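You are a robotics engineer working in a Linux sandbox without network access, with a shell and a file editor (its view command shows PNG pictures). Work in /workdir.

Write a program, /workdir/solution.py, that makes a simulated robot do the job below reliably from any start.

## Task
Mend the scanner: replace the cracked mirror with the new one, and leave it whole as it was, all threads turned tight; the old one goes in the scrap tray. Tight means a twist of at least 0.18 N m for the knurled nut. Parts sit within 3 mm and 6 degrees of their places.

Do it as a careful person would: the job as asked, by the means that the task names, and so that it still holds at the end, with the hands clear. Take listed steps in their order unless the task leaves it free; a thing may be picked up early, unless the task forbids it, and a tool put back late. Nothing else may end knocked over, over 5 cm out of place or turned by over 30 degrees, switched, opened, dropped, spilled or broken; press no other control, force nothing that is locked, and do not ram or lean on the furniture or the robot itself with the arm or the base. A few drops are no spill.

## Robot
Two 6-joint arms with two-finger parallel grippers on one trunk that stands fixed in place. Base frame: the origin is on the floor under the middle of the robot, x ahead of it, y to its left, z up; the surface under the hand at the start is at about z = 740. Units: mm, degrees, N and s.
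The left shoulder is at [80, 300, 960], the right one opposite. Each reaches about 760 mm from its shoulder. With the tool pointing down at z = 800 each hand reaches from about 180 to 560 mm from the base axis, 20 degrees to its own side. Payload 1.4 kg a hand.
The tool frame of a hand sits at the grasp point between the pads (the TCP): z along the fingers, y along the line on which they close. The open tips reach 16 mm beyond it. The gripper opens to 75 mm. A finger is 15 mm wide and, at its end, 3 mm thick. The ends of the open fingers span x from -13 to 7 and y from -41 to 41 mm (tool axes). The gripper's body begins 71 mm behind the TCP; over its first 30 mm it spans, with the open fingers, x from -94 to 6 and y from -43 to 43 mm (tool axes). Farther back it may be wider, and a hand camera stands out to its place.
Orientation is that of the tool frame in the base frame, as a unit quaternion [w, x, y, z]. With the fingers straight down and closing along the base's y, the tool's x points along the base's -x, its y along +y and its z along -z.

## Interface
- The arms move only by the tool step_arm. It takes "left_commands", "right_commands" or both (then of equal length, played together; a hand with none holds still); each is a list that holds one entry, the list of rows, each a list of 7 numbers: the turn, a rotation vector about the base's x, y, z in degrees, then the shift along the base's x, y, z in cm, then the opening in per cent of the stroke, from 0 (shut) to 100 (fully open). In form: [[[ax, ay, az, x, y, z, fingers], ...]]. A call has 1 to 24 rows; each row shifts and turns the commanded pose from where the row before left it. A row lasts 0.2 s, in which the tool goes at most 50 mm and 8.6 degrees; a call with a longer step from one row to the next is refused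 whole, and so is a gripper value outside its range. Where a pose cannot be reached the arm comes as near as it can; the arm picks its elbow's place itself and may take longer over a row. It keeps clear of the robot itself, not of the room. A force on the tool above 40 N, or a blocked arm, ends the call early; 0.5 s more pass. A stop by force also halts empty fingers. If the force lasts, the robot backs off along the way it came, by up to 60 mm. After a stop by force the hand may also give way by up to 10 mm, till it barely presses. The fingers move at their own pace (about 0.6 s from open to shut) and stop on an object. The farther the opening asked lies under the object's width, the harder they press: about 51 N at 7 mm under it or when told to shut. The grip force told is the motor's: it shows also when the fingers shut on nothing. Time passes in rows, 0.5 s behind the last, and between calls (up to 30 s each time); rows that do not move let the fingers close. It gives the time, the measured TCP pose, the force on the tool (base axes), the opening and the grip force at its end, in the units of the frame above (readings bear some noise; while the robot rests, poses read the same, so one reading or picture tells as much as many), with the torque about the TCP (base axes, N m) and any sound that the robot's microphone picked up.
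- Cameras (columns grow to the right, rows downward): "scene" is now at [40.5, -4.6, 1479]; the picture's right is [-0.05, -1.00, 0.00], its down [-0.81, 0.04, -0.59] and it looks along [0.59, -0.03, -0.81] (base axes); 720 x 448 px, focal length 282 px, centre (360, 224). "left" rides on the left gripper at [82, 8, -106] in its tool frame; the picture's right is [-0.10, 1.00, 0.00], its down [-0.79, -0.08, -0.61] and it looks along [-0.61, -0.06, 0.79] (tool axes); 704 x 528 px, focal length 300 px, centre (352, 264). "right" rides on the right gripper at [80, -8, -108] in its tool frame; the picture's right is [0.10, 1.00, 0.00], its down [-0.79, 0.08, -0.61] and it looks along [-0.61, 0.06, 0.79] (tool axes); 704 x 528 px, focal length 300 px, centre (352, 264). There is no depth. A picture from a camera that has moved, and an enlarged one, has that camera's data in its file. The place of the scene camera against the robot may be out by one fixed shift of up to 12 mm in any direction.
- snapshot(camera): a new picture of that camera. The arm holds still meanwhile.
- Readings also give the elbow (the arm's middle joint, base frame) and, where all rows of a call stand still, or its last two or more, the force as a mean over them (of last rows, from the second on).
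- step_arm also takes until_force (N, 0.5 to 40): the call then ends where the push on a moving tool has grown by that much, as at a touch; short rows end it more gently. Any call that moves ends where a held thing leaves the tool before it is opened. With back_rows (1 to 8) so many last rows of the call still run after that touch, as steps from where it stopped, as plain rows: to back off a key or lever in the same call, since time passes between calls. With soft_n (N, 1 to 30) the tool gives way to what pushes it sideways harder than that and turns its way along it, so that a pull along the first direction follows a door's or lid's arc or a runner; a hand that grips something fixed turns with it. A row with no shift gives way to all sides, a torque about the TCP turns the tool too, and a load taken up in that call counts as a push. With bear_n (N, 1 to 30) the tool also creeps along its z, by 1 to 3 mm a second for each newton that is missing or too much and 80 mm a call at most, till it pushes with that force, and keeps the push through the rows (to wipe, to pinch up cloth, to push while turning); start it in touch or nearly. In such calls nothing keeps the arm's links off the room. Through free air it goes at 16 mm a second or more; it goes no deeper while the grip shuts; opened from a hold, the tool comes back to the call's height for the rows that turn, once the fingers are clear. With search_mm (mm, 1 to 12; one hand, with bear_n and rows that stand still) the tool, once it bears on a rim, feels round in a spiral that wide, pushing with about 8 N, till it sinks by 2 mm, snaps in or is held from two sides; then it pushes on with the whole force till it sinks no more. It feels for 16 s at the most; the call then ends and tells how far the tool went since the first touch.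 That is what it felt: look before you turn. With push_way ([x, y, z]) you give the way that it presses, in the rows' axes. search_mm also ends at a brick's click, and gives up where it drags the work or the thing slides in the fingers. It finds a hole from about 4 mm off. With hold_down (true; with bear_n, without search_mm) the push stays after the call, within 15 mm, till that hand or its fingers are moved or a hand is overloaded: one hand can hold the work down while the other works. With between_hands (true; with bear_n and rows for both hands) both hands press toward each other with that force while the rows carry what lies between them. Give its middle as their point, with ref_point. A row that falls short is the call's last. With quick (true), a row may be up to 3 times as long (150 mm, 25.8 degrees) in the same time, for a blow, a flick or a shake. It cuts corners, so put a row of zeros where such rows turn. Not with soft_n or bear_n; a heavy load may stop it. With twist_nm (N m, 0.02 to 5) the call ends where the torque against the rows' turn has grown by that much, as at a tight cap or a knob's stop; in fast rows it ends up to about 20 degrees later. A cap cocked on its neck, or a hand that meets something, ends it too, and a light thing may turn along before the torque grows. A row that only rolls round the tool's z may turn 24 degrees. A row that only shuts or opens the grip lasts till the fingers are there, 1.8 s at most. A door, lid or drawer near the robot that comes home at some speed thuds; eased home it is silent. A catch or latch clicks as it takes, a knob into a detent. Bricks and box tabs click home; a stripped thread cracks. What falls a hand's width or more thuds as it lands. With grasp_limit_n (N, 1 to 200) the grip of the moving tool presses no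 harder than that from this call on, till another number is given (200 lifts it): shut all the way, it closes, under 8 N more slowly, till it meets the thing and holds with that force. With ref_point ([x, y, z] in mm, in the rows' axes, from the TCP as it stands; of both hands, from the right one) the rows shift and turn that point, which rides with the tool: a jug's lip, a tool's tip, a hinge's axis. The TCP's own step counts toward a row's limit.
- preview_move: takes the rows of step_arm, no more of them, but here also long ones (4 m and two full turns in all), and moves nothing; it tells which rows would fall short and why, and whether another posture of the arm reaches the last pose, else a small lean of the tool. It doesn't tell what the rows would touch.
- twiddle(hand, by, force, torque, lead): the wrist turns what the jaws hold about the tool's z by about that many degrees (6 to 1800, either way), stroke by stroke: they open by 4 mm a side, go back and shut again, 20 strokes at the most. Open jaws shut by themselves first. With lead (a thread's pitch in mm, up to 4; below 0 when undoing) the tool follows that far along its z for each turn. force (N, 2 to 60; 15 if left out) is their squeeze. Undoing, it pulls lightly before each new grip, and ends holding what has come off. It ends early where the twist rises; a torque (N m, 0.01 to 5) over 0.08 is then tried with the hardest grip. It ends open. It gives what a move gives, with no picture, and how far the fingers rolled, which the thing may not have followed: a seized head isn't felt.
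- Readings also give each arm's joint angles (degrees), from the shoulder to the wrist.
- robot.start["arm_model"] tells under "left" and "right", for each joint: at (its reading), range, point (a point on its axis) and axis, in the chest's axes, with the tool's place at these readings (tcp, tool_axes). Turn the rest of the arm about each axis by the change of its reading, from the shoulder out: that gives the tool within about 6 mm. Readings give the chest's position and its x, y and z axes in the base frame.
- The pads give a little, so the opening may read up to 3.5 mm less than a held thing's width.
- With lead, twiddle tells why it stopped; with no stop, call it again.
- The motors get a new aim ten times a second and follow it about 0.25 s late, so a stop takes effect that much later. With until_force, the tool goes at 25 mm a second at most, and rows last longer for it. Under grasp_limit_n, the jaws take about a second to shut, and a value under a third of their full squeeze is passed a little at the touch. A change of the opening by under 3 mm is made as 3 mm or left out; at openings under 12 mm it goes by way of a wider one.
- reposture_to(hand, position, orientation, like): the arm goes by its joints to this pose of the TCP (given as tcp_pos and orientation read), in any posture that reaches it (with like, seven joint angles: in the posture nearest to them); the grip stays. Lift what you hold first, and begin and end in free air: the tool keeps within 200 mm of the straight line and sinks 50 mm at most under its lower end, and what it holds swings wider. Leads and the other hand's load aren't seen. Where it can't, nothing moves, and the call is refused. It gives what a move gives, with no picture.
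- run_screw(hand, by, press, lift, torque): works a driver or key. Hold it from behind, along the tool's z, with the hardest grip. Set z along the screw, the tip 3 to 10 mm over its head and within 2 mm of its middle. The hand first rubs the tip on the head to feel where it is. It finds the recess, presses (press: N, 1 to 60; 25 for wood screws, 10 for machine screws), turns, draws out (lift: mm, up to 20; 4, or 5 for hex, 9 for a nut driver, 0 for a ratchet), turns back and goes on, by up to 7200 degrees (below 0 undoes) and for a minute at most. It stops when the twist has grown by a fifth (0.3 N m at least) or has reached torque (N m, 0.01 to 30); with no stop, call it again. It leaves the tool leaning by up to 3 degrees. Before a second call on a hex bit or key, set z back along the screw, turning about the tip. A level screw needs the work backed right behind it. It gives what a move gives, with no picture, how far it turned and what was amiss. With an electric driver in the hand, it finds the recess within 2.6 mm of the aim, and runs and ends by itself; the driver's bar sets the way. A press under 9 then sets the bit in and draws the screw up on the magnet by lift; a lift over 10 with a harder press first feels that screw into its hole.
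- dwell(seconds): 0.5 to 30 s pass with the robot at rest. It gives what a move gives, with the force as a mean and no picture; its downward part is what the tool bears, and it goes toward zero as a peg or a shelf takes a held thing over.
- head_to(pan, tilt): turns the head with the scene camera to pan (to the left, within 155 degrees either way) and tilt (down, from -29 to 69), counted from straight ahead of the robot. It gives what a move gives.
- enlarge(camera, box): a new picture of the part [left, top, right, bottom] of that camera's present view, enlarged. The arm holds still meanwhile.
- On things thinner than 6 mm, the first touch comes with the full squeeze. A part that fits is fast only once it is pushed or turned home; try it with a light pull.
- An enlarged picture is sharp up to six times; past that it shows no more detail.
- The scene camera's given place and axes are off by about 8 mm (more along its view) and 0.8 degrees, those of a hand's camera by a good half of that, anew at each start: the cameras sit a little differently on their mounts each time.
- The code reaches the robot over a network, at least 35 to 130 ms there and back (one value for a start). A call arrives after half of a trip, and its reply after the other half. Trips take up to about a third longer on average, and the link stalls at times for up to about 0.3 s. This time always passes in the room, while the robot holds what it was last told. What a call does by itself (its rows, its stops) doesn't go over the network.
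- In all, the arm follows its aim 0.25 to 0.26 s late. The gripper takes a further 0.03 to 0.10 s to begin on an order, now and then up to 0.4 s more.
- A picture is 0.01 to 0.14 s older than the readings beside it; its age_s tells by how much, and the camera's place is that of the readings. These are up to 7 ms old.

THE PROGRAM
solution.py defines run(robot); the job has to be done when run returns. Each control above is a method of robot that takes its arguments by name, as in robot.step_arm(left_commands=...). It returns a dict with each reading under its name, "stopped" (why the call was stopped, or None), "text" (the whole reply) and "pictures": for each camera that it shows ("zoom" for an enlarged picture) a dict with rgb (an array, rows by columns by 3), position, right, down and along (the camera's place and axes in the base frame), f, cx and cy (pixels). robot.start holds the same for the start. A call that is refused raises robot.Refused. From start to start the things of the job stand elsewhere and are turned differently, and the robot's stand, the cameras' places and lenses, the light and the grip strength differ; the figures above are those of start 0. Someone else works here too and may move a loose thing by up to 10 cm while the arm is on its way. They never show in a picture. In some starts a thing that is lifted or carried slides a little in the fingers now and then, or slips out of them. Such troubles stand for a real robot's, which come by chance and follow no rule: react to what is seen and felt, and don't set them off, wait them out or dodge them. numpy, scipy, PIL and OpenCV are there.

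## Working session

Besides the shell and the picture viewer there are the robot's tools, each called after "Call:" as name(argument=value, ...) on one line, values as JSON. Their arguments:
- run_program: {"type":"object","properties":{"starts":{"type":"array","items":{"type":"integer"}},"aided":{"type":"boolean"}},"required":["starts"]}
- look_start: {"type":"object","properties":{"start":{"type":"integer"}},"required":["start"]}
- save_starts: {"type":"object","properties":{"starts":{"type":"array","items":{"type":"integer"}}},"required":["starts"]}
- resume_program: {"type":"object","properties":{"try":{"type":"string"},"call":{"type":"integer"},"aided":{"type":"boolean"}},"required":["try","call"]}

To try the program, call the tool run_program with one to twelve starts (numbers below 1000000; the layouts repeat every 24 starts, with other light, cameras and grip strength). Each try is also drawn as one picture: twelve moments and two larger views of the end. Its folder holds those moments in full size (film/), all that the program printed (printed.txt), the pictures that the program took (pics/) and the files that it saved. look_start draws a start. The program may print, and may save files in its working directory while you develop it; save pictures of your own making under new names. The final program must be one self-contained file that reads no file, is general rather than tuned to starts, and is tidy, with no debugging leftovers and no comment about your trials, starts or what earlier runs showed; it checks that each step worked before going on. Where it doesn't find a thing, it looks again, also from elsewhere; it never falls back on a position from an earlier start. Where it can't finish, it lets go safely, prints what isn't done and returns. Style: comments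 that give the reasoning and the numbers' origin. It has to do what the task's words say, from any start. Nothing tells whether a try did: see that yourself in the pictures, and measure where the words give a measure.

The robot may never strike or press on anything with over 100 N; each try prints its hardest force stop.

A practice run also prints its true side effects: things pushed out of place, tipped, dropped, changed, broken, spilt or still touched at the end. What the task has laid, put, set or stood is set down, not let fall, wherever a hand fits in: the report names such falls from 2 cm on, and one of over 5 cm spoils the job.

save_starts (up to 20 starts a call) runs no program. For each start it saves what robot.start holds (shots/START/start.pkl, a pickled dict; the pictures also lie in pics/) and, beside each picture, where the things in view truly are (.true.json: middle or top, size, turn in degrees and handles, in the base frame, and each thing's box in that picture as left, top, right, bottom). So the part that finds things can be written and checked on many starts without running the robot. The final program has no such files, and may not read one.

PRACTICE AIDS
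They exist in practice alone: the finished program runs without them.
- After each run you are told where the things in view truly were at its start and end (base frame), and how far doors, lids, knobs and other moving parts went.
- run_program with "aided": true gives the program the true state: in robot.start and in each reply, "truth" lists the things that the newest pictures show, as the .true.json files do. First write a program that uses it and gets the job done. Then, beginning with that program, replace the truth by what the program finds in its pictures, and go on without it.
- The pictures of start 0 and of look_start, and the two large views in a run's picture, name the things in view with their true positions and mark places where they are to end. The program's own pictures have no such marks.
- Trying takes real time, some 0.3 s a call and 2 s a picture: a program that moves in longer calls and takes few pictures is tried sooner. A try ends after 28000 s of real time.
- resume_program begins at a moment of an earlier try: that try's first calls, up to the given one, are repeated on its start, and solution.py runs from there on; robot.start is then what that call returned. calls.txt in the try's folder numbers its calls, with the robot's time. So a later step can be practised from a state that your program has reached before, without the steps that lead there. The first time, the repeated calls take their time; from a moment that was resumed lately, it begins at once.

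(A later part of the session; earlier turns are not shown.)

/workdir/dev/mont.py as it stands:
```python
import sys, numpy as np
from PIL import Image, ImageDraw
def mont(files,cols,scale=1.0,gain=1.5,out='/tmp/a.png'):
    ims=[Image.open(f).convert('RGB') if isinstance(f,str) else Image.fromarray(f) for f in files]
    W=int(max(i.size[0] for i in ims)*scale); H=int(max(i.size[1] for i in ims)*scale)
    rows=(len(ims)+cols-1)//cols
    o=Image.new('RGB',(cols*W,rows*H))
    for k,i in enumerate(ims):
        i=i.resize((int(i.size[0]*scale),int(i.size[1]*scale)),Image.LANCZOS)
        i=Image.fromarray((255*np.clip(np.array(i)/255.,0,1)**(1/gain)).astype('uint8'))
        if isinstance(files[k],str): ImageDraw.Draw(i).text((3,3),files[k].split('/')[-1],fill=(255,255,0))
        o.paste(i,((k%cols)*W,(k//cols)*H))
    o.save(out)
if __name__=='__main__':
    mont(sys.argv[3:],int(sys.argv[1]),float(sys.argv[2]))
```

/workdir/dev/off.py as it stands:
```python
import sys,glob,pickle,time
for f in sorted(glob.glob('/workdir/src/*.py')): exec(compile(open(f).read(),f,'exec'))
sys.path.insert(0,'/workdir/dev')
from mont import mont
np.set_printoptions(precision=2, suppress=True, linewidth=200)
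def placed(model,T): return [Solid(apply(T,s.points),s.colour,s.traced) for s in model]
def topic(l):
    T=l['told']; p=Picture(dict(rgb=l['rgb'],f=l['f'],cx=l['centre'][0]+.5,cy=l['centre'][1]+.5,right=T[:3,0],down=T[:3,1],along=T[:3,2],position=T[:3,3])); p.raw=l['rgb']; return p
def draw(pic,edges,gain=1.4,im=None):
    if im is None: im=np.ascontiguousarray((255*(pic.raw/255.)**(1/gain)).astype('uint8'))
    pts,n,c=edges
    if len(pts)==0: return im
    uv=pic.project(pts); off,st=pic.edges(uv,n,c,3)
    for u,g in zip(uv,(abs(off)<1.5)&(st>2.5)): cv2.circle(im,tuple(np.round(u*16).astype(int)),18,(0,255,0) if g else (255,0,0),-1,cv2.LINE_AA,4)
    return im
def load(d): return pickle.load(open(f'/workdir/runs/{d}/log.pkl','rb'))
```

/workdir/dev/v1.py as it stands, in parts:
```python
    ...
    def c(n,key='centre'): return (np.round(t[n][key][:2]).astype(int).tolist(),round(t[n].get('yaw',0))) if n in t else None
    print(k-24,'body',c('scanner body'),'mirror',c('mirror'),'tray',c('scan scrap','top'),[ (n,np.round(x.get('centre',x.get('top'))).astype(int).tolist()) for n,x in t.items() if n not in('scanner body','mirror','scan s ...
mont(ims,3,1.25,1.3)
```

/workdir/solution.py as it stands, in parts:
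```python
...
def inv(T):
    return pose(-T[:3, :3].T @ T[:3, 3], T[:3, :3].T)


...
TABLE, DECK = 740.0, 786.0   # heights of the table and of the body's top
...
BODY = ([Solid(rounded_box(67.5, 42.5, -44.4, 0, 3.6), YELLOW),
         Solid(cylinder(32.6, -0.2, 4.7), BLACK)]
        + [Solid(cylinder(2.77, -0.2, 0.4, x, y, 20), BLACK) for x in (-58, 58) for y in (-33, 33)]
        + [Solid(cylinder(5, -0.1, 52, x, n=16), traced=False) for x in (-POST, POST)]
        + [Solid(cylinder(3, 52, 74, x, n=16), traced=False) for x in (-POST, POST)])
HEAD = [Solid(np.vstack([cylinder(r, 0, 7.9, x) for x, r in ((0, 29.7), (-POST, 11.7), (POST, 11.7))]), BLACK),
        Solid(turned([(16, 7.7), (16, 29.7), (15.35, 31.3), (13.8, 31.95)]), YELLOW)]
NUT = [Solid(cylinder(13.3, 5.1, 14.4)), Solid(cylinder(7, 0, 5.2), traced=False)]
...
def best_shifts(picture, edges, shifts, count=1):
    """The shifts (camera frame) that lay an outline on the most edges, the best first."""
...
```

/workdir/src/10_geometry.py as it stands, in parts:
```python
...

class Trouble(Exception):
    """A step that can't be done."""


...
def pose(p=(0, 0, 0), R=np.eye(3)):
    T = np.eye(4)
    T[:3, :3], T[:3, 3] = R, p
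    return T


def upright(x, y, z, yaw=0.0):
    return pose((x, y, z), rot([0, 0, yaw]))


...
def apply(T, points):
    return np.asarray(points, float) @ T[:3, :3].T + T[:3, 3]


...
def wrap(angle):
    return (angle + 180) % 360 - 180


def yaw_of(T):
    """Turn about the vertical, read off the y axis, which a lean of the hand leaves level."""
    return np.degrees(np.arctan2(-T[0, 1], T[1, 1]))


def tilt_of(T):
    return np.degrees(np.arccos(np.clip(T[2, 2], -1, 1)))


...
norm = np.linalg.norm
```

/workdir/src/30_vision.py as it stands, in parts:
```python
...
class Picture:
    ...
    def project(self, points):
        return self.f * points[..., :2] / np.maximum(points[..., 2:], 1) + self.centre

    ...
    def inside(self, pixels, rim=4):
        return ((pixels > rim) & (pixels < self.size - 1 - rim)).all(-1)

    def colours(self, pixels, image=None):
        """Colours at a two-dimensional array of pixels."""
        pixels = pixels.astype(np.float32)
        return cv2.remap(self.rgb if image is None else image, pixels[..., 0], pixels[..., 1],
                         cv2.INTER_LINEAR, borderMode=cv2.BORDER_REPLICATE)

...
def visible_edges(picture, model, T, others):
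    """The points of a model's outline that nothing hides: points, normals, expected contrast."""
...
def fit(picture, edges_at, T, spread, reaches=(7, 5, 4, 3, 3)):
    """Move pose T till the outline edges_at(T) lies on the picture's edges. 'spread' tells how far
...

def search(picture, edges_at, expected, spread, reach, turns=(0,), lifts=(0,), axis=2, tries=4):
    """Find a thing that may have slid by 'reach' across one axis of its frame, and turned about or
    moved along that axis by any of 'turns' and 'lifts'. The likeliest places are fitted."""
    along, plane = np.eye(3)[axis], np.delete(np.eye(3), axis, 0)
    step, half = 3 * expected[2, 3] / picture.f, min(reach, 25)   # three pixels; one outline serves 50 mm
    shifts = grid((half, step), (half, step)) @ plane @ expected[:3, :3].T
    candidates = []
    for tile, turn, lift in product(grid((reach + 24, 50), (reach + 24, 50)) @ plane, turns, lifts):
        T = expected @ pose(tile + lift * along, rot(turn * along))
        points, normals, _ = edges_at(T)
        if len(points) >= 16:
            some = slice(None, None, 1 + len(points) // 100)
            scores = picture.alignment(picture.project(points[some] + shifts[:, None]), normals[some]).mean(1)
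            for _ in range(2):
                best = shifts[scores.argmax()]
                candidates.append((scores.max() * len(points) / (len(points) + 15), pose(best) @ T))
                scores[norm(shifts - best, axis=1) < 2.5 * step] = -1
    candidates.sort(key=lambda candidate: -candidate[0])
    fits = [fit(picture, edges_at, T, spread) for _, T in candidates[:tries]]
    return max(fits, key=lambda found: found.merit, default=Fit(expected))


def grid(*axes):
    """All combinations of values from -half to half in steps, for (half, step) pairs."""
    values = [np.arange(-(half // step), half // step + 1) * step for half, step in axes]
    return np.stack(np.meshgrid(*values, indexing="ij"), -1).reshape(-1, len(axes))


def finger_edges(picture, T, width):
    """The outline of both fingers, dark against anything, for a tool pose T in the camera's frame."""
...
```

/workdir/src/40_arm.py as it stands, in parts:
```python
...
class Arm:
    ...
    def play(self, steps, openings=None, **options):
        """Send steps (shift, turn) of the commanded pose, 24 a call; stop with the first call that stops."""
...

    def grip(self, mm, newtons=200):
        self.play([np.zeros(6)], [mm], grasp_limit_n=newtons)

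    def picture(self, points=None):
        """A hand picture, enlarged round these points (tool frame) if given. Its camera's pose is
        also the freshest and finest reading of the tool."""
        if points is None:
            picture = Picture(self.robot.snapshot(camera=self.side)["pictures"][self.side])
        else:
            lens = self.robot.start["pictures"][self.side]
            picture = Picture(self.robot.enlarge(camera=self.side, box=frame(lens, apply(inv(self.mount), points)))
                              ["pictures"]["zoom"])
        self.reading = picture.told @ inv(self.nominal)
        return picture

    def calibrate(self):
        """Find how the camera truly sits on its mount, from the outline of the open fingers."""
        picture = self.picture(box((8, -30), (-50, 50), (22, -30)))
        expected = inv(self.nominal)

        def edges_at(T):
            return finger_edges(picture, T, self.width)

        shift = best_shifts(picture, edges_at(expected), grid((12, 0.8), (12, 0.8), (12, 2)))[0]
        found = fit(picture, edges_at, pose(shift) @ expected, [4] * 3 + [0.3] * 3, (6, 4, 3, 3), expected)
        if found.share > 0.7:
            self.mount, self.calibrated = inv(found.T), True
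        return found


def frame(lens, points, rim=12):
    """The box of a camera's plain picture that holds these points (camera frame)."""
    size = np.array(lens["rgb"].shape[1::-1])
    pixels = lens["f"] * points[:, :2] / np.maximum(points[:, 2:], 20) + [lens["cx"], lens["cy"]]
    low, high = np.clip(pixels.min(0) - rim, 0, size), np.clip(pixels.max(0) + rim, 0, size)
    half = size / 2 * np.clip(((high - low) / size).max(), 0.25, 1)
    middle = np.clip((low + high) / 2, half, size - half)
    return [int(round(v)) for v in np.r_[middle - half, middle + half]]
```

View /tmp/a.png

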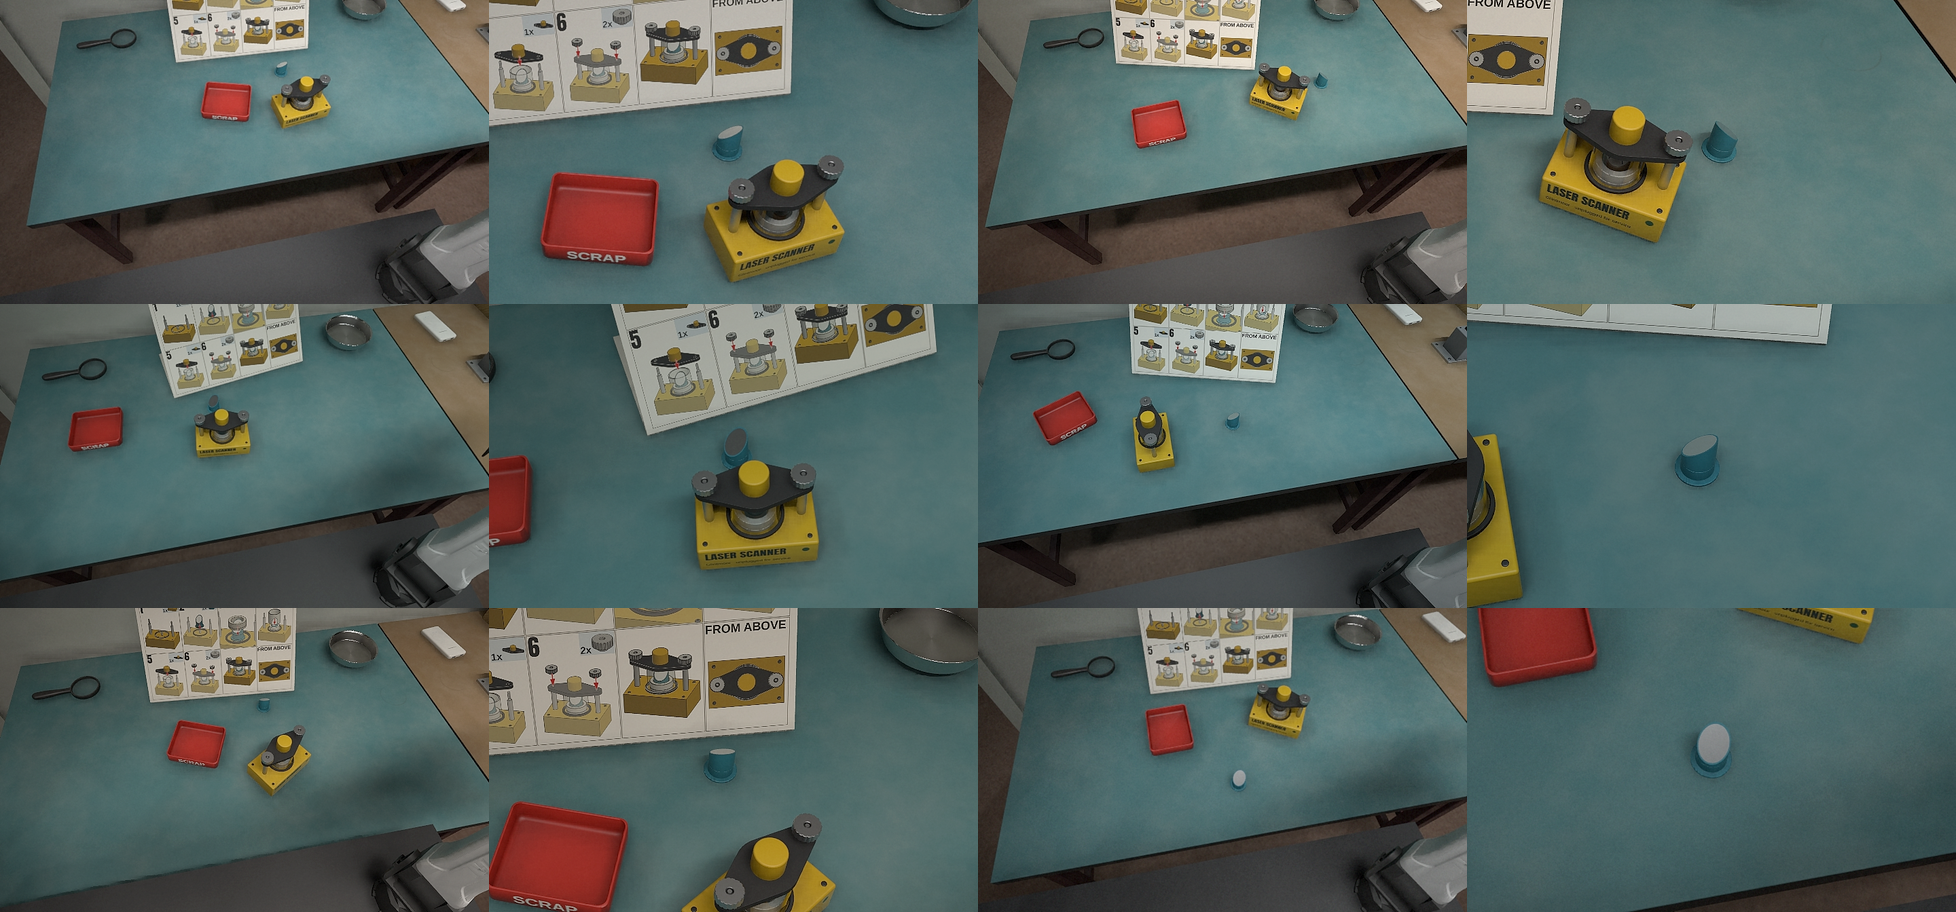

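```bash
cd /workdir && cat > src/35_table.py <<'EOF'


# ---------------------------------------------------------------- the table seen from above

class TableMap:
    """A picture laid flat on the table, in cells of 3 mm. A thing covers its own foot in it and the
    part of the table that it hides."""
    CELL, CORNER, SHAPE = 3.0, np.array([120.0, -840.0]), (280, 520)

    def __init__(self, picture, camera):
        self.camera = camera
        points = apply(inv(camera), self.place(np.indices(self.SHAPE).transpose(1, 2, 0)))
        pixels = picture.project(points)
        self.seen = picture.inside(pixels, 1) & (points[..., 2] > 30)
        rgb = picture.colours(pixels) + 4
        red, green, blue = np.log(rgb).transpose(2, 0, 1)
        # Log ratios don't change with brightness, and a colour cast only shifts them. Against the
        # table's own (red 0.35 under green, blue as green) they tell the things apart.
        teal = self.seen & (red - green < -0.18) & (abs(blue - green) < 0.25)
        self.warm, self.blue, self.light = (v - (np.median(v[teal]) if teal.any() else 0)
                                            for v in (red - green, blue - green, green))
        self.bare = self.seen & (abs(self.warm) < 0.21) & (abs(self.blue) < 0.1) & (abs(self.light) < 0.8)

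    def place(self, cells):
        xy = self.CORNER + self.CELL * np.asarray(cells)
        return np.concatenate([xy, np.full(xy.shape[:-1] + (1,), TABLE)], -1)

    def cell(self, p):
        return (np.asarray(p)[..., :2] - self.CORNER) / self.CELL
EOF
cat > dev/v3.py <<'EOF'
exec(open('/workdir/dev/off.py').read())
ims=[]
for k in range(24,36):
    L=load(f'012_start{k}'); pic=topic(L[1]); m=TableMap(pic,pic.told)
    t={x['name']:x for x in L[0]['truth']}
    c=m.cell(t['mirror']['centre']).astype(int); w=(slice(c[0]-12,c[0]+13),slice(c[1]-12,c[1]+13))
    print(k,'mirror blue max %.2f warm min %.2f'%(m.blue[w].max(),m.warm[w].min()), 'table pct warm',np.percentile(m.warm[m.bare],[.1,1,99]),'blue',np.percentile(m.blue[m.bare],[.1,1,99,99.9]),'light',np.percentile(m.light[m.bare],[.1,1,99,99.9]))
    im=np.dstack([m.warm*250+128,m.light*100+128,m.blue*600+128]).clip(0,255).astype('uint8')*m.seen[...,None]
    im2=np.dstack([m.bare*255]*3).astype('uint8')
    if k%2==0: ims+= [im[::-1,::-1].copy(),im2[::-1,::-1].copy()]
mont(ims,4,0.9,1)
EOF
python3 dev/v3.py
```

```text
24 mirror blue max 0.13 warm min -0.64 table pct warm [-0.1  -0.08  0.13] blue [-0.08 -0.03  0.02  0.02] light [-0.76 -0.57  0.2   0.22]
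25 mirror blue max 0.13 warm min -0.70 table pct warm [-0.1  -0.08  0.15] blue [-0.05 -0.03  0.02  0.02] light [-0.77 -0.55  0.23  0.25]
26 mirror blue max 0.12 warm min -0.62 table pct warm [-0.09 -0.08  0.12] blue [-0.07 -0.02  0.01  0.02] light [-0.77 -0.58  0.19  0.21]
27 mirror blue max 0.12 warm min -0.64 table pct warm [-0.1  -0.08  0.13] blue [-0.05 -0.03  0.02  0.02] light [-0.77 -0.58  0.19  0.21]
28 mirror blue max 0.14 warm min -0.90 table pct warm [-0.11 -0.09  0.16] blue [-0.07 -0.03  0.02  0.03] light [-0.77 -0.57  0.25  0.27]
29 mirror blue max 0.14 warm min -0.71 table pct warm [-0.12 -0.09  0.13] blue [-0.05 -0.02  0.02  0.02] light [-0.77 -0.6   0.19  0.21]
30 mirror blue max 0.13 warm min -0.75 table pct warm [-0.1  -0.08  0.15] blue [-0.06 -0.03  0.02  0.02] light [-0.76 -0.53  0.28  0.3 ]
31 mirror blue max 0.13 warm min -0.65 table pct warm [-0.1  -0.08  0.14] blue [-0.06 -0.03  0.01  0.02] light [-0.77 -0.57  0.22  0.24]
32 mirror blue max 0.14 warm min -0.72 table pct warm [-0.12 -0.09  0.15] blue [-0.07 -0.04  0.02  0.03] light [-0.76 -0.54  0.26  0.28]
33 mirror blue max 0.13 warm min -0.69 table pct warm [-0.11 -0.09  0.16] blue [-0.05 -0.03  0.02  0.02] light [-0.76 -0.55  0.29  0.32]
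34 mirror blue max 0.14 warm min -0.68 table pct warm [-0.11 -0.09  0.14] blue [-0.07 -0.03  0.02  0.03] light [-0.77 -0.59  0.21  0.23]
35 mirror blue max 0.13 warm min -0.70 table pct warm [-0.11 -0.09  0.15] blue [-0.07 -0.04  0.02  0.03] light [-0.76 -0.54  0.27  0.29]
```

View /tmp/a.png

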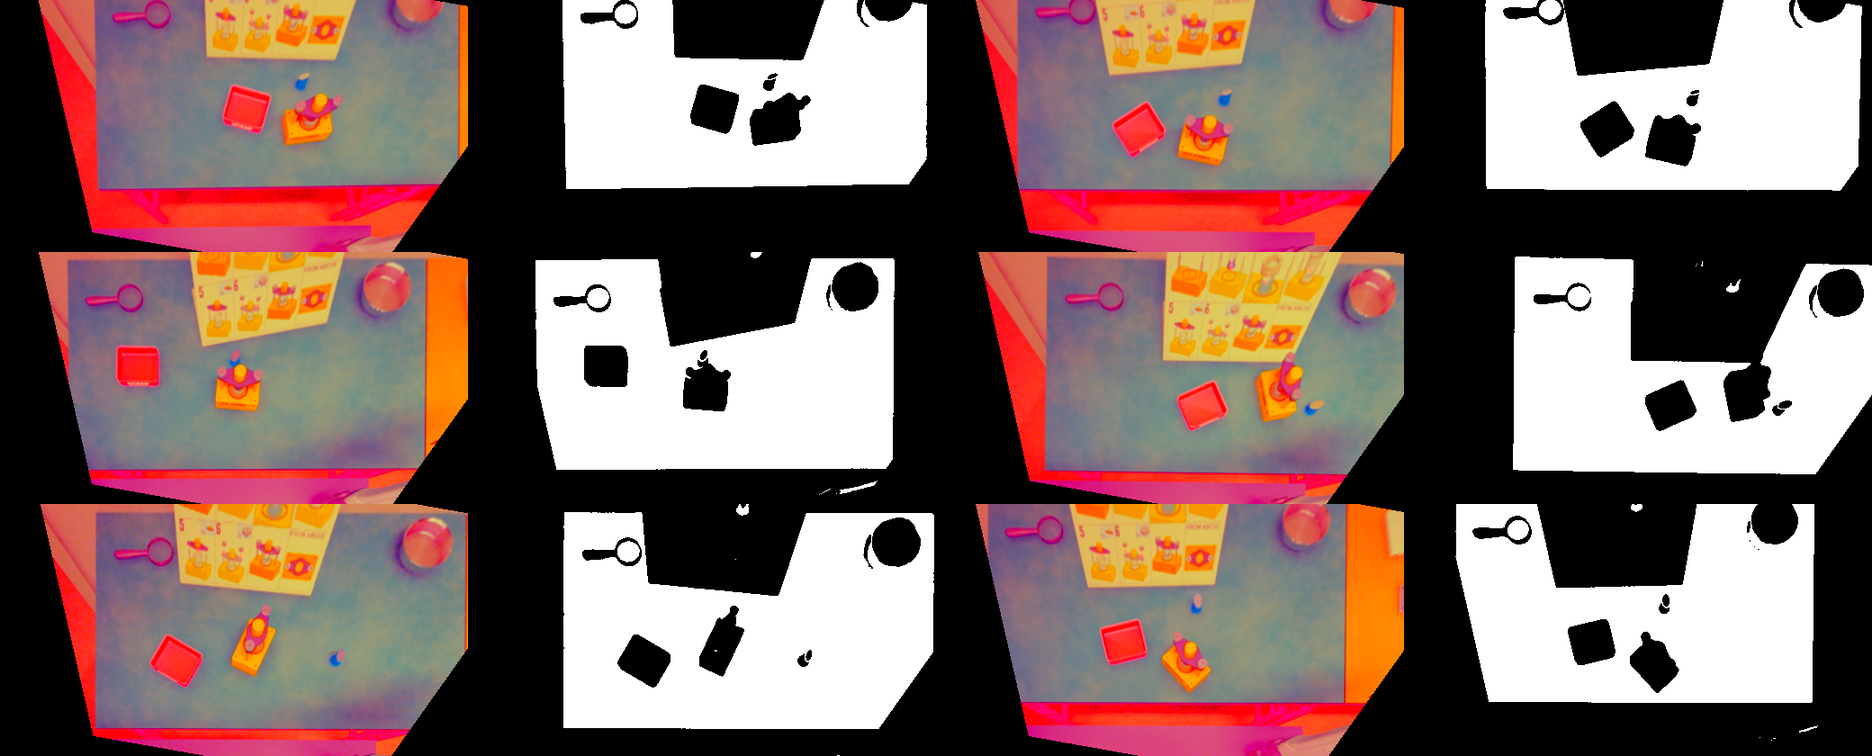

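```bash
cd /workdir && cut -c1-200 runs/011_start9/printed.txt; grep -E "^(gripped|lifted|grasp)" runs/009_start9/printed.txt | cut -c1-170; grep -E "stroke|over|down" runs/010_start9/printed.txt | cut -c1-220; ls runs/011_start9; tail -3 runs/011_start9/calls.txt | cut -c1-300
```

```text
grip -0.1 F [1.11 0.7  0.2 ] T [ 0.04 -0.3  -0.02] w 25.3 60.3 
cmd -4 -2.2 F [ 3.6 -0.5  0.1] T [0.09 0.12 0.2 ] w 25.3 60.0 
cmd -8 -5.9 F [ 3.1 -0.1  1. ] T [0.03 0.17 0.3 ] w 25.3 60.1 
cmd -12 -9.9 F [ 5.2 -0.4  0.3] T [0.11 0.16 0.3 ] w 25.3 60.0 
    [('sca', [382.0, -206.0, 800.0], -58.0), ('knu', [409.0, -250.0, 854.0], 149.0)]
cmd -16 -13.3 F [ 5.8 -0.5  1.1] T [ 0.26 -0.22  0.53] w 25.3 60.2 
cmd -20 -17.6 F [-6.5  0.3 -0.1] T [-0.23 -0.47  0.33] w 25.3 60.0 
cmd -24 -20.8 F [ 4.8 -0.2  3.3] T [0.01 0.1  0.52] w 25.3 59.7 
    [('sca', [382.0, -205.0, 800.0], -59.0), ('knu', [409.0, -250.0, 854.0], 139.0)]
cmd -28 -24.3 F [3.6 0.  1.1] T [-0.14 -0.08  0.52] w 25.3 59.6 
cmd -32 -28.5 F [-3.1  0.3  0.3] T [-0.13 -0.21  0.43] w 25.6 59.6 
cmd -36 -32.9 F [-3.6 -0.5 -0.2] T [ 0.04 -0.21  0.39] w 25.6 59.9 
    [('sca', [382.0, -205.0, 800.0], -61.0), ('knu', [407.0, -251.0, 854.0], 134.0)]
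cmd -40 -37.4 F [-3.6 -0.8  0.3] T [-0.04 -0.12  0.33] w 25.6 59.9 
cmd -44 -42.1 F [-0.4 -0.2 -0.3] T [ 0.   -0.06  0.22] w 25.5 59.9 
cmd -48 -46.3 F [6.2 1.  0.3] T [-0.1   0.11  0.17] w 25.2 60.3 
    [('sca', [382.0, -205.0, 800.0], -61.0), ('knu', [407.0, -251.0, 854.0], 134.0)]
cmd -52 -49.5 F [1.4 1.4 0.2] T [-0.05 -0.2   0.32] w 25.1 60.3 
cmd -56 -51.9 F [ 2.9  1.  -0.1] T [-0.19 -0.19  0.57] w 25.1 59.6 
cmd -60 -56.4 F [2.1 0.5 0. ] T [ 0.12 -0.07  0.57] w 25.2 59.8 
    [('sca', [382.0, -205.0, 800.0], -62.0), ('knu', [407.0, -251.0, 854.0], 130.0)]
cmd -64 -60.9 F [7.2 0.5 0.2] T [-0.16  0.2   0.46] w 25.3 59.6 
cmd -68 -63.9 F [-2.1 -0.4  0.6] T [-0.03 -0.26  0.55] w 25.3 60.3 
cmd -72 -68.8 F [ 0.3  0.2 -0.5] T [-0.06 -0.13  0.44] w 25.3 59.8 
    [('sca', [387.0, -200.0, 800.0], -72.0), ('knu', [403.0, -250.0, 854.0], 119.0)]
cmd -76 -73.6 F [-3.2  1.9  0.3] T [-0.45 -0.2   0.29] w 25.3 59.4 
cmd -80 -77.2 F [ 1.1 -0.5  0.1] T [ 0.09 -0.24  0.4 ] w 25.3 60.1 
open -79.2 F [ 0.08  0.35 -0.46] T [-0.01  0.02  0.06] w 38.2 0.0 
    [('sca', [392.0, -197.0, 800.0], -79.0), ('knu', [402.0, -248.0, 854.0], 111.0)]
free -84 -83.6 F [ 2.   0.2 -1. ] T [0.   0.05 0.05] w 38.2 0.1 
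free -88 -87.6 F [-2.4 -0.8 -0.5] T [ 0.09 -0.02  0.08] w 38.2 0.0 
free -92 -91.5 F [-0.3 -1.   0.3] T [0.01 0.01 0.02] w 38.2 0.0 
free -96 -95.5 F [-2.9  0.2  1.1] T [0.05 0.03 0.04] w 38.2 0.1 
grip -0.3 F [0.53 0.59 0.51] T [-0.06 -0.06  0.01] w 25.1 60.4 
undo 4 1.2 F [-2.5  2.5 -0.2] T [-0.4   0.08 -0.44] w 25.1 60.0 
undo 8 5.1 F [2.5 2.9 0.4] T [-0.28  0.09 -0.57] w 24.9 59.5 
undo 12 9.2 F [5.4 4.1 2. ] T [-0.39  0.24 -0.47] w 24.8 60.3 
    [('sca', [388.0, -197.0, 800.0], -75.0), ('knu', [402.0, -247.0, 854.0], 117.0)]
undo 16 13.6 F [ 0.5  2.1 -0.3] T [-0.19  0.07 -0.38] w 24.8 60.1 
undo 20 19.6 F [-4.5  2.3 -0.1] T [-0.11  0.04 -0.03] w 23.2 59.8 
undo 24 23.0 F [-1.2  2.1  0.5] T [-0.11 -0.07 -0.23] w 22.9 60.2 
    [('sca', [388.0, -198.0, 800.0], -74.0), ('knu', [402.0, -247.0, 854.0], 118.0)]
undo 28 26.5 F [-3.9  3.9 -0.3] T [-0.07 -0.02 -0.26] w 22.6 59.5 
undo 32 32.2 F [-0.6  0.1  0.1] T [ 0.09 -0.07  0.01] w 0.0 42.8 stopped in row 2 (right hand): the held thing left the tool; the comma
undo 36 35.7 F [-3.4  0.8 -0.6] T [-0.04 -0.08 -0.05] w 0.0 42.6 
    [('sca', [389.0, -198.0, 800.0], -75.0), ('knu', [402.0, -249.0, 854.0], 117.0)]
undo 40 39.8 F [-4.4  0.6  1.2] T [-0.02 -0.04 -0.05] w 0.0 42.0 
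undo 44 43.8 F [-3.  -0.2  1. ] T [-0.03 -0.09 -0.06] w 0.0 42.1 
undo 48 47.5 F [ 5.3  1.3 -0.7] T [-0.08  0.05 -0.08] w 0.0 42.3 
    [('sca', [389.0, -198.0, 800.0], -75.0), ('knu', [402.0, -249.0, 854.0], 117.0)]
grasp head (1.5, 15, [0, 0])
gripped t 277.4 inbody [-0.8  -2.45 78.42] yaw 16.5 lean 14.9 F [0.06 0.51 0.24] T [ 0.03  0.   -0.03] w 30.8 35.1 None
lifted t 279.6 inbody [ -0.31  -3.16 115.66] yaw 16.6 lean 15.1 F [-3.4 -1.  -2.2] T [ 0.05 -0.04  0.07] w 30.8 35.8 None
grasp window (1.425, 15, [-30, 0])
gripped t 311.9 inbody [-0.96  0.3  43.87] yaw -13.1 lean 15.0 F [-1.33 -0.24 -0.12] T [0.   0.07 0.04] w 55.0 35.4 None
lifted t 314.6 inbody [ -0.3   -1.04 106.16] yaw -13.1 lean 15.2 F [-3.3 -0.5 -2.6] T [ 0.06 -0.01  0.02] w 55.0 35.5 None
grasp shield (np.float64(1.2600946881445605), 15, [-30, -90])
gripped t 338.0 inbody [-0.66 -7.36 25.06] yaw -14.7 lean 14.5 F [-13.04   1.87  26.43] T [-0.29 -0.21 -0.08] w 46.0 29.1 stopped in row 1 (right hand): the force on the 
lifted t 340.8 inbody [-1.09 -8.1  83.6 ] yaw -13.4 lean 14.9 F [ 1.1  0.4 -2.6] T [ 0.   -0.02  0.02] w 46.0 34.9 None
grasp old (1.45, 10, [0, 0])
gripped t 366.6 inbody [-0.19 -0.67 22.93] yaw 16.4 lean 10.4 F [ 0.06 -0.08  1.47] T [0.01 0.04 0.02] w 28.8 36.7 None
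lifted t 369.4 inbody [-0.63 -1.71 68.75] yaw 16.5 lean 9.9 F [ 0.4 -0.2 -2.1] T [ 0.03 -0.03  0.02] w 28.8 36.4 None
over [ 0.68  0.58  0.37  0.28 -0.07  0.04] F [-0.1 -0.1 -0.3] Tz -0.04 w 25.9 23.6  132.1
down 12 [ 0.21 -0.26  7.47  0.26 -0.06 -0.05] F [0.8 0.5 1.9] Tz -0.01 w 25.9 23.7  133.3
down 9 [ 0.1   1.05  2.58  0.2  -0.15 -0.06] F [-0.2 -0.6  0.9] Tz 0.0 w 25.9 23.9  134.5
down 6 [-0.    1.25  0.23 -0.01  0.12  0.13] F [-2.6 -0.8 -1.7] Tz -0.07 w 25.8 23.1  135.5
down 4 [ 0.19  1.16 -0.56 -0.14 -0.06  0.11] F [1.9 0.2 7.7] Tz -0.04 w 25.8 22.9  136.5
stroke 0 [-0.48 -1.11 -1.22  1.16 -0.53  0.46] F [1.9 0.4 5.1] Tz 0.08 w 25.6 21.9  140.9
stroke 1 [-0.24  1.36 -0.69  0.77  0.07  0.44] F [-6.3 -1.7 -0.3] Tz 0.06 w 26.2 10.3  149.0
stroke 2 [-0.36  1.99 -1.09  0.54  0.28  0.08] F [-3.  -0.3  0.2] Tz 0.12 w 26.2 12.8  158.7
stroke 3 [-0.4   1.62  0.77  0.04 -0.13  0.7 ] F [2.4 1.  3.2] Tz 0.08 w 25.9 9.5  168.2
stroke 4 [-0.25  0.57 -0.5   0.36  0.34  0.72] F [-2.  -0.2 -0.2] Tz 0.09 w 26.2 13.8  176.9
stroke 5 [-0.55  2.09  0.13  0.69  0.03  0.78] F [ 3.9  0.4 -0.3] Tz 0.09 w 26.1 11.6  187.2
stroke 6 [-0.23  1.07 -0.97  0.54  0.33  0.65] F [-6.  -1.   0.3] Tz 0.09 w 25.9 11.4  196.1
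stroke 7 [-0.21 -0.46  0.08  0.59  0.42  0.72] F [-6.7 -1.3  0.1] Tz 0.07 w 26.2 13.3  205.0
stroke 8 [-0.13 -0.03 -0.15  0.29  0.06  0.43] F [ 5.4 -0.1  4. ] Tz 0.09 w 25.9 10.0  212.5
stroke 9 [-0.21  0.45  0.38  0.77 -0.09  0.55] F [-6.5 -2.  -0.7] Tz 0.11 w 26.2 13.6  223.1
stroke 10 [-0.15  2.3   0.34  0.6   0.49  1.2 ] F [ 3.  -1.2  1.5] Tz 0.18 w 25.9 10.1  233.0
stroke 11 [  0.27  -3.14  -1.24  -0.72   0.13 169.59] F [-3.5 -0.6 -0.5] Tz -0.1 w 25.9 12.2 stopped in row 5 (right hand): the torque grew by the amount asked; th 239.0
calls.txt
film
film.png
log.pkl
pics
printed.txt
solution.py
178 291.4 s step_arm
179 292.4 s step_arm
180 292.5 s snapshot
```

```bash
cd /workdir && python3 - <<'EOF'
import re
def sub(f,a,b,n=1):
    s=open(f).read(); assert a in s,(f,a); open(f,'w').write(s.replace(a,b,n))
f='src/10_geometry.py'
sub(f,'''class Trouble(Exception):
    """A step that can't be done."""
''','''class Trouble(Exception):
    """A step that has gone wrong."""
''')
sub(f,'''def tilt_of(T):''','''def levelled(T):
    return upright(*T[:3, 3], yaw_of(T))


def tilt_of(T):''')
f='src/30_vision.py'
sub(f,'''turns=(0,), lifts=(0,), axis=2, tries=4):
    """Find a thing that may have slid by 'reach' across one axis of its frame, and turned about or
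    moved along that axis by any of 'turns' and 'lifts'. The likeliest places are fitted."""''','''turns=(0,), lifts=(0,), axis=2, allowed=None):
    """Find a thing that may have slid by 'reach' across one axis of its frame, and turned about or
    moved along that axis by any of 'turns' and 'lifts'. The likeliest allowed places are fitted."""''')
sub(f,'''    fits = [fit(picture, edges_at, T, spread) for _, T in candidates[:tries]]
''','''    likeliest = [T for _, T in candidates if allowed is None or allowed(T)][:6]
    fits = [fit(picture, edges_at, T, spread) for T in likeliest]
''')
f='src/40_arm.py'
sub(f,'''        expected = inv(self.nominal)

        def edges_at(T):
            return finger_edges(picture, T, self.width)

        shift = best_shifts(picture, edges_at(expected), grid((12, 0.8), (12, 0.8), (12, 2)))[0]
        found = fit(picture, edges_at, pose(shift) @ expected, [4] * 3 + [0.3] * 3, (6, 4, 3, 3), expected)
        if found.share > 0.7:
            self.mount, self.calibrated = inv(found.T), True
        return found
''','''        found = search(picture, lambda T: finger_edges(picture, T, self.width), inv(self.nominal),
                       [4] * 3 + [0.3] * 3, 12, lifts=range(-12, 13, 2))
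        if found.share > 0.7:
            self.mount, self.calibrated = inv(found.T), True
        return self.calibrated
''')
sub(f,'''    def grip(self, mm, newtons=200):
        self.play([np.zeros(6)], [mm], grasp_limit_n=newtons)
''','''    def grip(self, mm):
        self.play([np.zeros(6)] * 3, [mm] * 3)

    def press(self, newtons, **options):
        """Sink till the tool, or what it holds, bears down with this force."""
        self.play([np.zeros(6)] * 2, bear_n=newtons, push_way=[0, 0, -1], **options)

    @property
    def camera(self):
        return self.tool @ self.mount
''')
sub(f,'''            lens = self.robot.start["pictures"][self.side]
            picture = Picture(self.robot.enlarge(camera=self.side, box=frame(lens, apply(inv(self.mount), points)))
                              ["pictures"]["zoom"])
''','''            picture = enlarged(self.robot, self.side, apply(inv(self.mount), points))
''')
sub(f,'''def frame(lens, points, rim=12):
    """The box of a camera's plain picture that holds these points (camera frame)."""
''','''def enlarged(robot, camera, points, rim=12):
    """A picture of the part of a camera's view that holds these points (camera frame)."""
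    lens = robot.start["pictures"][camera]
''')
sub(f,'''    return [int(round(v)) for v in np.r_[middle - half, middle + half]]
''','''    corners = [int(round(v)) for v in np.r_[middle - half, middle + half]]
    return Picture(robot.enlarge(camera=camera, box=corners)["pictures"]["zoom"])
''')
EOF
cat > src/35_table.py <<'EOF'


# ---------------------------------------------------------------- the table seen from above

class TableMap:
    """A picture laid flat on the table, in cells of 3 mm. A thing covers its own foot in it and the
    part of the table that it hides."""
    CELL, CORNER, SHAPE = 3.0, np.array([120.0, -900.0]), (280, 600)

    def __init__(self, picture, camera):
        self.eye = camera[:3, 3]
        points = apply(inv(camera), self.place(np.indices(self.SHAPE).transpose(1, 2, 0)))
        pixels = picture.project(points)
        self.seen = picture.inside(pixels, 1) & (points[..., 2] > 30)
        red, green, blue = np.log(picture.colours(pixels) + 4).transpose(2, 0, 1)
        # Log ratios don't change with brightness, and a colour cast only shifts them, so they are
        # counted from the table's own. Its mottling and shadows spread them by 0.15 and 0.03.
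        teal = self.seen & (red - green < -0.18) & (abs(blue - green) < 0.25)
        warm, cool, light = (v - (np.median(v[teal]) if teal.any() else 0) for v in (red - green, blue - green, green))
        self.bare = self.seen & (abs(warm) < 0.22) & (abs(cool) < 0.1) & (abs(light) < 0.9)
        self.hues = {"yellow": cool < -0.7, "red": warm > 1.1, "blue": (warm < -0.33) & (cool > 0.03)}

    def place(self, cells):
        xy = self.CORNER + self.CELL * np.asarray(cells)
        return np.concatenate([xy, np.full(xy.shape[:-1] + (1,), TABLE)], -1)

    def cell(self, points):
        return np.round((points[..., :2] - self.CORNER) / self.CELL).astype(int)

    def patches(self, hue, height):
        """Where things of that hue and mean height may stand, the largest first. A patch with no
        bare table round it is a drawing on the leaflet or belongs to the next table."""
        count, labels, stats, middles = cv2.connectedComponentsWithStats(np.uint8(self.hues[hue] & self.seen))
        found = []
        for i in 1 + np.argsort(-stats[1:, cv2.CC_STAT_AREA])[:12]:
            round_it = (cv2.dilate(np.uint8(labels == i), np.ones((13, 13))) > 0) & (labels != i)
            if stats[i, cv2.CC_STAT_AREA] >= 6 and self.bare[round_it].mean() > 0.15:
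                p = self.place(middles[i, ::-1])
                found.append(p[:2] + (self.eye - p)[:2] * height / (self.eye[2] - TABLE))
        return found[:3]

    def shadow(self, points, rim=0):
        """The cells that a convex thing (world points) covers, grown by 'rim'."""
        rays = points - self.eye
        cells = self.cell(self.eye + rays * (TABLE - self.eye[2]) / np.minimum(rays[:, 2:], -1))
        mask = cv2.fillConvexPoly(np.zeros(self.SHAPE, np.uint8), cv2.convexHull(np.int32(cells[:, ::-1])), 1)
        return cv2.dilate(mask, np.ones((1 + 2 * int(rim / self.CELL),) * 2)) > 0

    def room(self):
        """Each cell's distance from anything that isn't bare table."""
        return cv2.distanceTransform(np.uint8(self.bare), cv2.DIST_L2, 5) * self.CELL

    def strangers(self, known):
        """Blocks round whatever else stands on the table, such as the leaflet. Each is as high as
        the far end of its shadow allows. 'known' marks the cells of the job's own things."""
        table = self.shadow(self.place(np.argwhere(self.room() > 20)))
        things = cv2.morphologyEx(np.uint8(table & self.seen & ~self.bare & ~known), cv2.MORPH_OPEN, np.ones((5, 5)))
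        blocks = []
        for contour in cv2.findContours(things, cv2.RETR_EXTERNAL, cv2.CHAIN_APPROX_SIMPLE)[0]:
            corners = self.place(cv2.approxPolyDP(cv2.convexHull(contour), 1.5, True)[:, 0, ::-1])
            away = norm((corners - self.eye)[:, :2], axis=1)
            top = min(TABLE + (self.eye[2] - TABLE) * (1 - away.min() / away.max()), 940)
            for a, b in zip(corners, np.roll(corners, 1, 0)):
                blocks.append([*(a + b)[:2] / 2, top, np.arctan2(*(b - a)[1::-1]), norm(b - a) / 2, 0, 3])
        return np.reshape(blocks, (-1, 7))
EOF
cat > dev/v4.py <<'EOF'
exec(open('/workdir/dev/off.py').read())
FULL=BODY+placed(HEAD,pose((0,0,52)))+placed(NUT,pose((52,0,60)))+placed(NUT,pose((-52,0,60)))
for k in range(24,36):
    L=load(f'012_start{k}'); pic=topic(L[1]); t0=time.time(); m=TableMap(pic,pic.told)
    t={x['name']:x for x in L[0]['truth']}; out=[]; known=np.zeros(m.SHAPE,bool)
    for hue,h,name,key,model,z,turns in (('yellow',45,'scanner body','centre',BODY,DECK,range(0,180,10)),('red',10,'scan scrap','top',TRAY,TABLE,range(0,180,10)),('blue',15,'mirror','centre',MIRROR,TABLE,range(0,360,45))):
        ps=m.patches(hue,h); T=inv(pic.told)@upright(*ps[0],z)
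        oth=lambda T:[(s,T) for s in FULL[len(BODY):]] if hue=='yellow' else []
        f=search(pic,lambda T:visible_edges(pic,model,T,oth(T)),T,[10,10,10,1,1,10],25,turns); W=pic.told@f.T
        out.append('%s %d %s fit %.2f %s %.0f'%(hue,len(ps),np.round(ps[0]-t[name][key][:2]),f.share,np.round(W[:3,3]-np.r_[t[name][key][:2],z]),wrap(2*(yaw_of(W)-t[name]['yaw']))/2))
        known|=m.shadow(apply(W,np.vstack([s.points for s in (FULL if hue=='yellow' else model)])),15)
    print(k,' | '.join(out),'%.1fs'%(time.time()-t0)); b=m.strangers(known); b=b[b[:,0]<760]; print('     ',len(m.strangers(known)),np.round(b[:,[0,1,2,4]]).astype(int).tolist())
EOF
python3 dev/v4.py
```

```text
24 yellow 2 [-6.  8.] fit 0.48 [19. -4.  2.] 1 | red 1 [28. -4.] fit 1.00 [24. -4. -7.] 0 | blue 1 [13. -0.] fit 0.89 [24. -3. -1.] 4 0.3s
      27 []
25 yellow 2 [-33.  22.] fit 0.44 [-4. 12. -5.] -0 | red 1 [ 2. 12.] fit 1.00 [  6.  12. -14.] -1 | blue 1 [-23.  15.] fit 0.85 [-11.  13.   1.] -3 0.2s
      21 [[704, -165, 940, 207]]
26 yellow 2 [-15. -11.] fit 0.61 [  1. -15.  18.] -1 | red 1 [ 23. -12.] fit 1.00 [ 11. -14.   7.] -1 | blue 1 [  9. -22.] fit 0.92 [ 18. -23.   1.] 9 0.2s
      22 [[728, -80, 940, 218]]
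27 yellow 2 [-7. -8.] fit 0.53 [ 12. -19.   7.] 0 | red 1 [ 24. -17.] fit 1.00 [ 17. -18.  -3.] 0 | blue 1 [ 14. -21.] fit 0.78 [ 19. -26.  -1.] 29 0.2s
      26 [[705, -274, 940, 22], [717, -128, 940, 137]]
28 yellow 2 [-14.  -3.] fit 0.57 [17. -7. -7.] 0 | red 1 [21. -4.] fit 1.00 [ 21.  -3. -13.] 0 | blue 1 [ 2. -4.] fit 0.60 [14. -5.  0.] -23 0.2s
      26 [[646, 36, 940, 9], [729, 60, 940, 82], [742, -374, 940, 21], [684, -170, 940, 200]]
29 yellow 2 [-31.  12.] fit 0.56 [-6. 14. 14.] -0 | red 1 [15. 26.] fit 1.00 [-0. 19.  6.] 0 | blue 1 [-6. 11.] fit 0.89 [ 3. 10.  1.] 2 0.2s
      30 [[699, -128, 940, 206], [756, 82, 940, 12]]
30 yellow 2 [-20.  13.] fit 0.57 [ 1. -4.  2.] -1 | red 1 [12. -5.] fit 0.87 [ 11.  -6. -10.] -1 | blue 1 [-9.  8.] fit 0.94 [ 1. -4. -2.] 10 0.2s
      28 [[748, -738, 845, 27], [756, -696, 845, 17], [618, -432, 940, 63], [596, -207, 940, 168], [693, -39, 940, 93]]
31 yellow 2 [-31.   1.] fit 0.41 [-4. -3. 12.] -1 | red 1 [16.  1.] fit 1.00 [ 2. -2.  7.] -0 | blue 1 [-10.  -2.] fit 0.89 [-1. -7.  1.] -14 0.2s
      23 [[682, -112, 940, 215]]
32 yellow 2 [-37.  -4.] fit 0.52 [-11. -10.  13.] 0 | red 1 [ 4. -4.] fit 0.90 [-4. -6.  2.] -0 | blue 1 [-12. -10.] fit 0.97 [ -5. -19.   1.] 3 0.3s
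      26 [[756, -675, 849, 9], [754, -711, 849, 27], [674, -104, 940, 212], [696, 112, 940, 5]]
33 yellow 2 [-20.  22.] fit 0.56 [5. 7. 2.] -0 | red 1 [13.  7.] fit 1.00 [10.  7. -8.] 1 | blue 1 [-2. 10.] fit 0.82 [5. 8. 2.] 2 0.3s
      24 [[726, 442, 799, 5], [738, 447, 799, 9], [748, 393, 799, 54], [741, 339, 799, 9], [728, 369, 799, 30], [723, 418, 799, 20], [705, -561, 856, 27], [726, -513, 856, 30], [744, -633, 856, 13], [718, -608, 856, 24], [735, -348, 940, 114], [639, -110, 940, 203], [654, 102, 940, 9], [756, 120, 940, 99]]
34 yellow 2 [5. 6.] fit 0.52 [31. -1. -8.] 0 | red 1 [33. -1.] fit 1.00 [ 36.  -0. -14.] -0 | blue 1 [12.  4.] fit 0.91 [26. -0. -0.] 4 0.2s
      26 [[686, 2, 940, 209]]
35 yellow 2 [-13.   8.] fit 0.62 [10. -5.  2.] -1 | red 1 [19. -5.] fit 1.00 [17. -5. -6.] 0 | blue 1 [-3.  0.] fit 0.69 [17. -7.  1.] -61 0.2s
      25 [[666, -180, 940, 201], [672, 32, 940, 11]]
```

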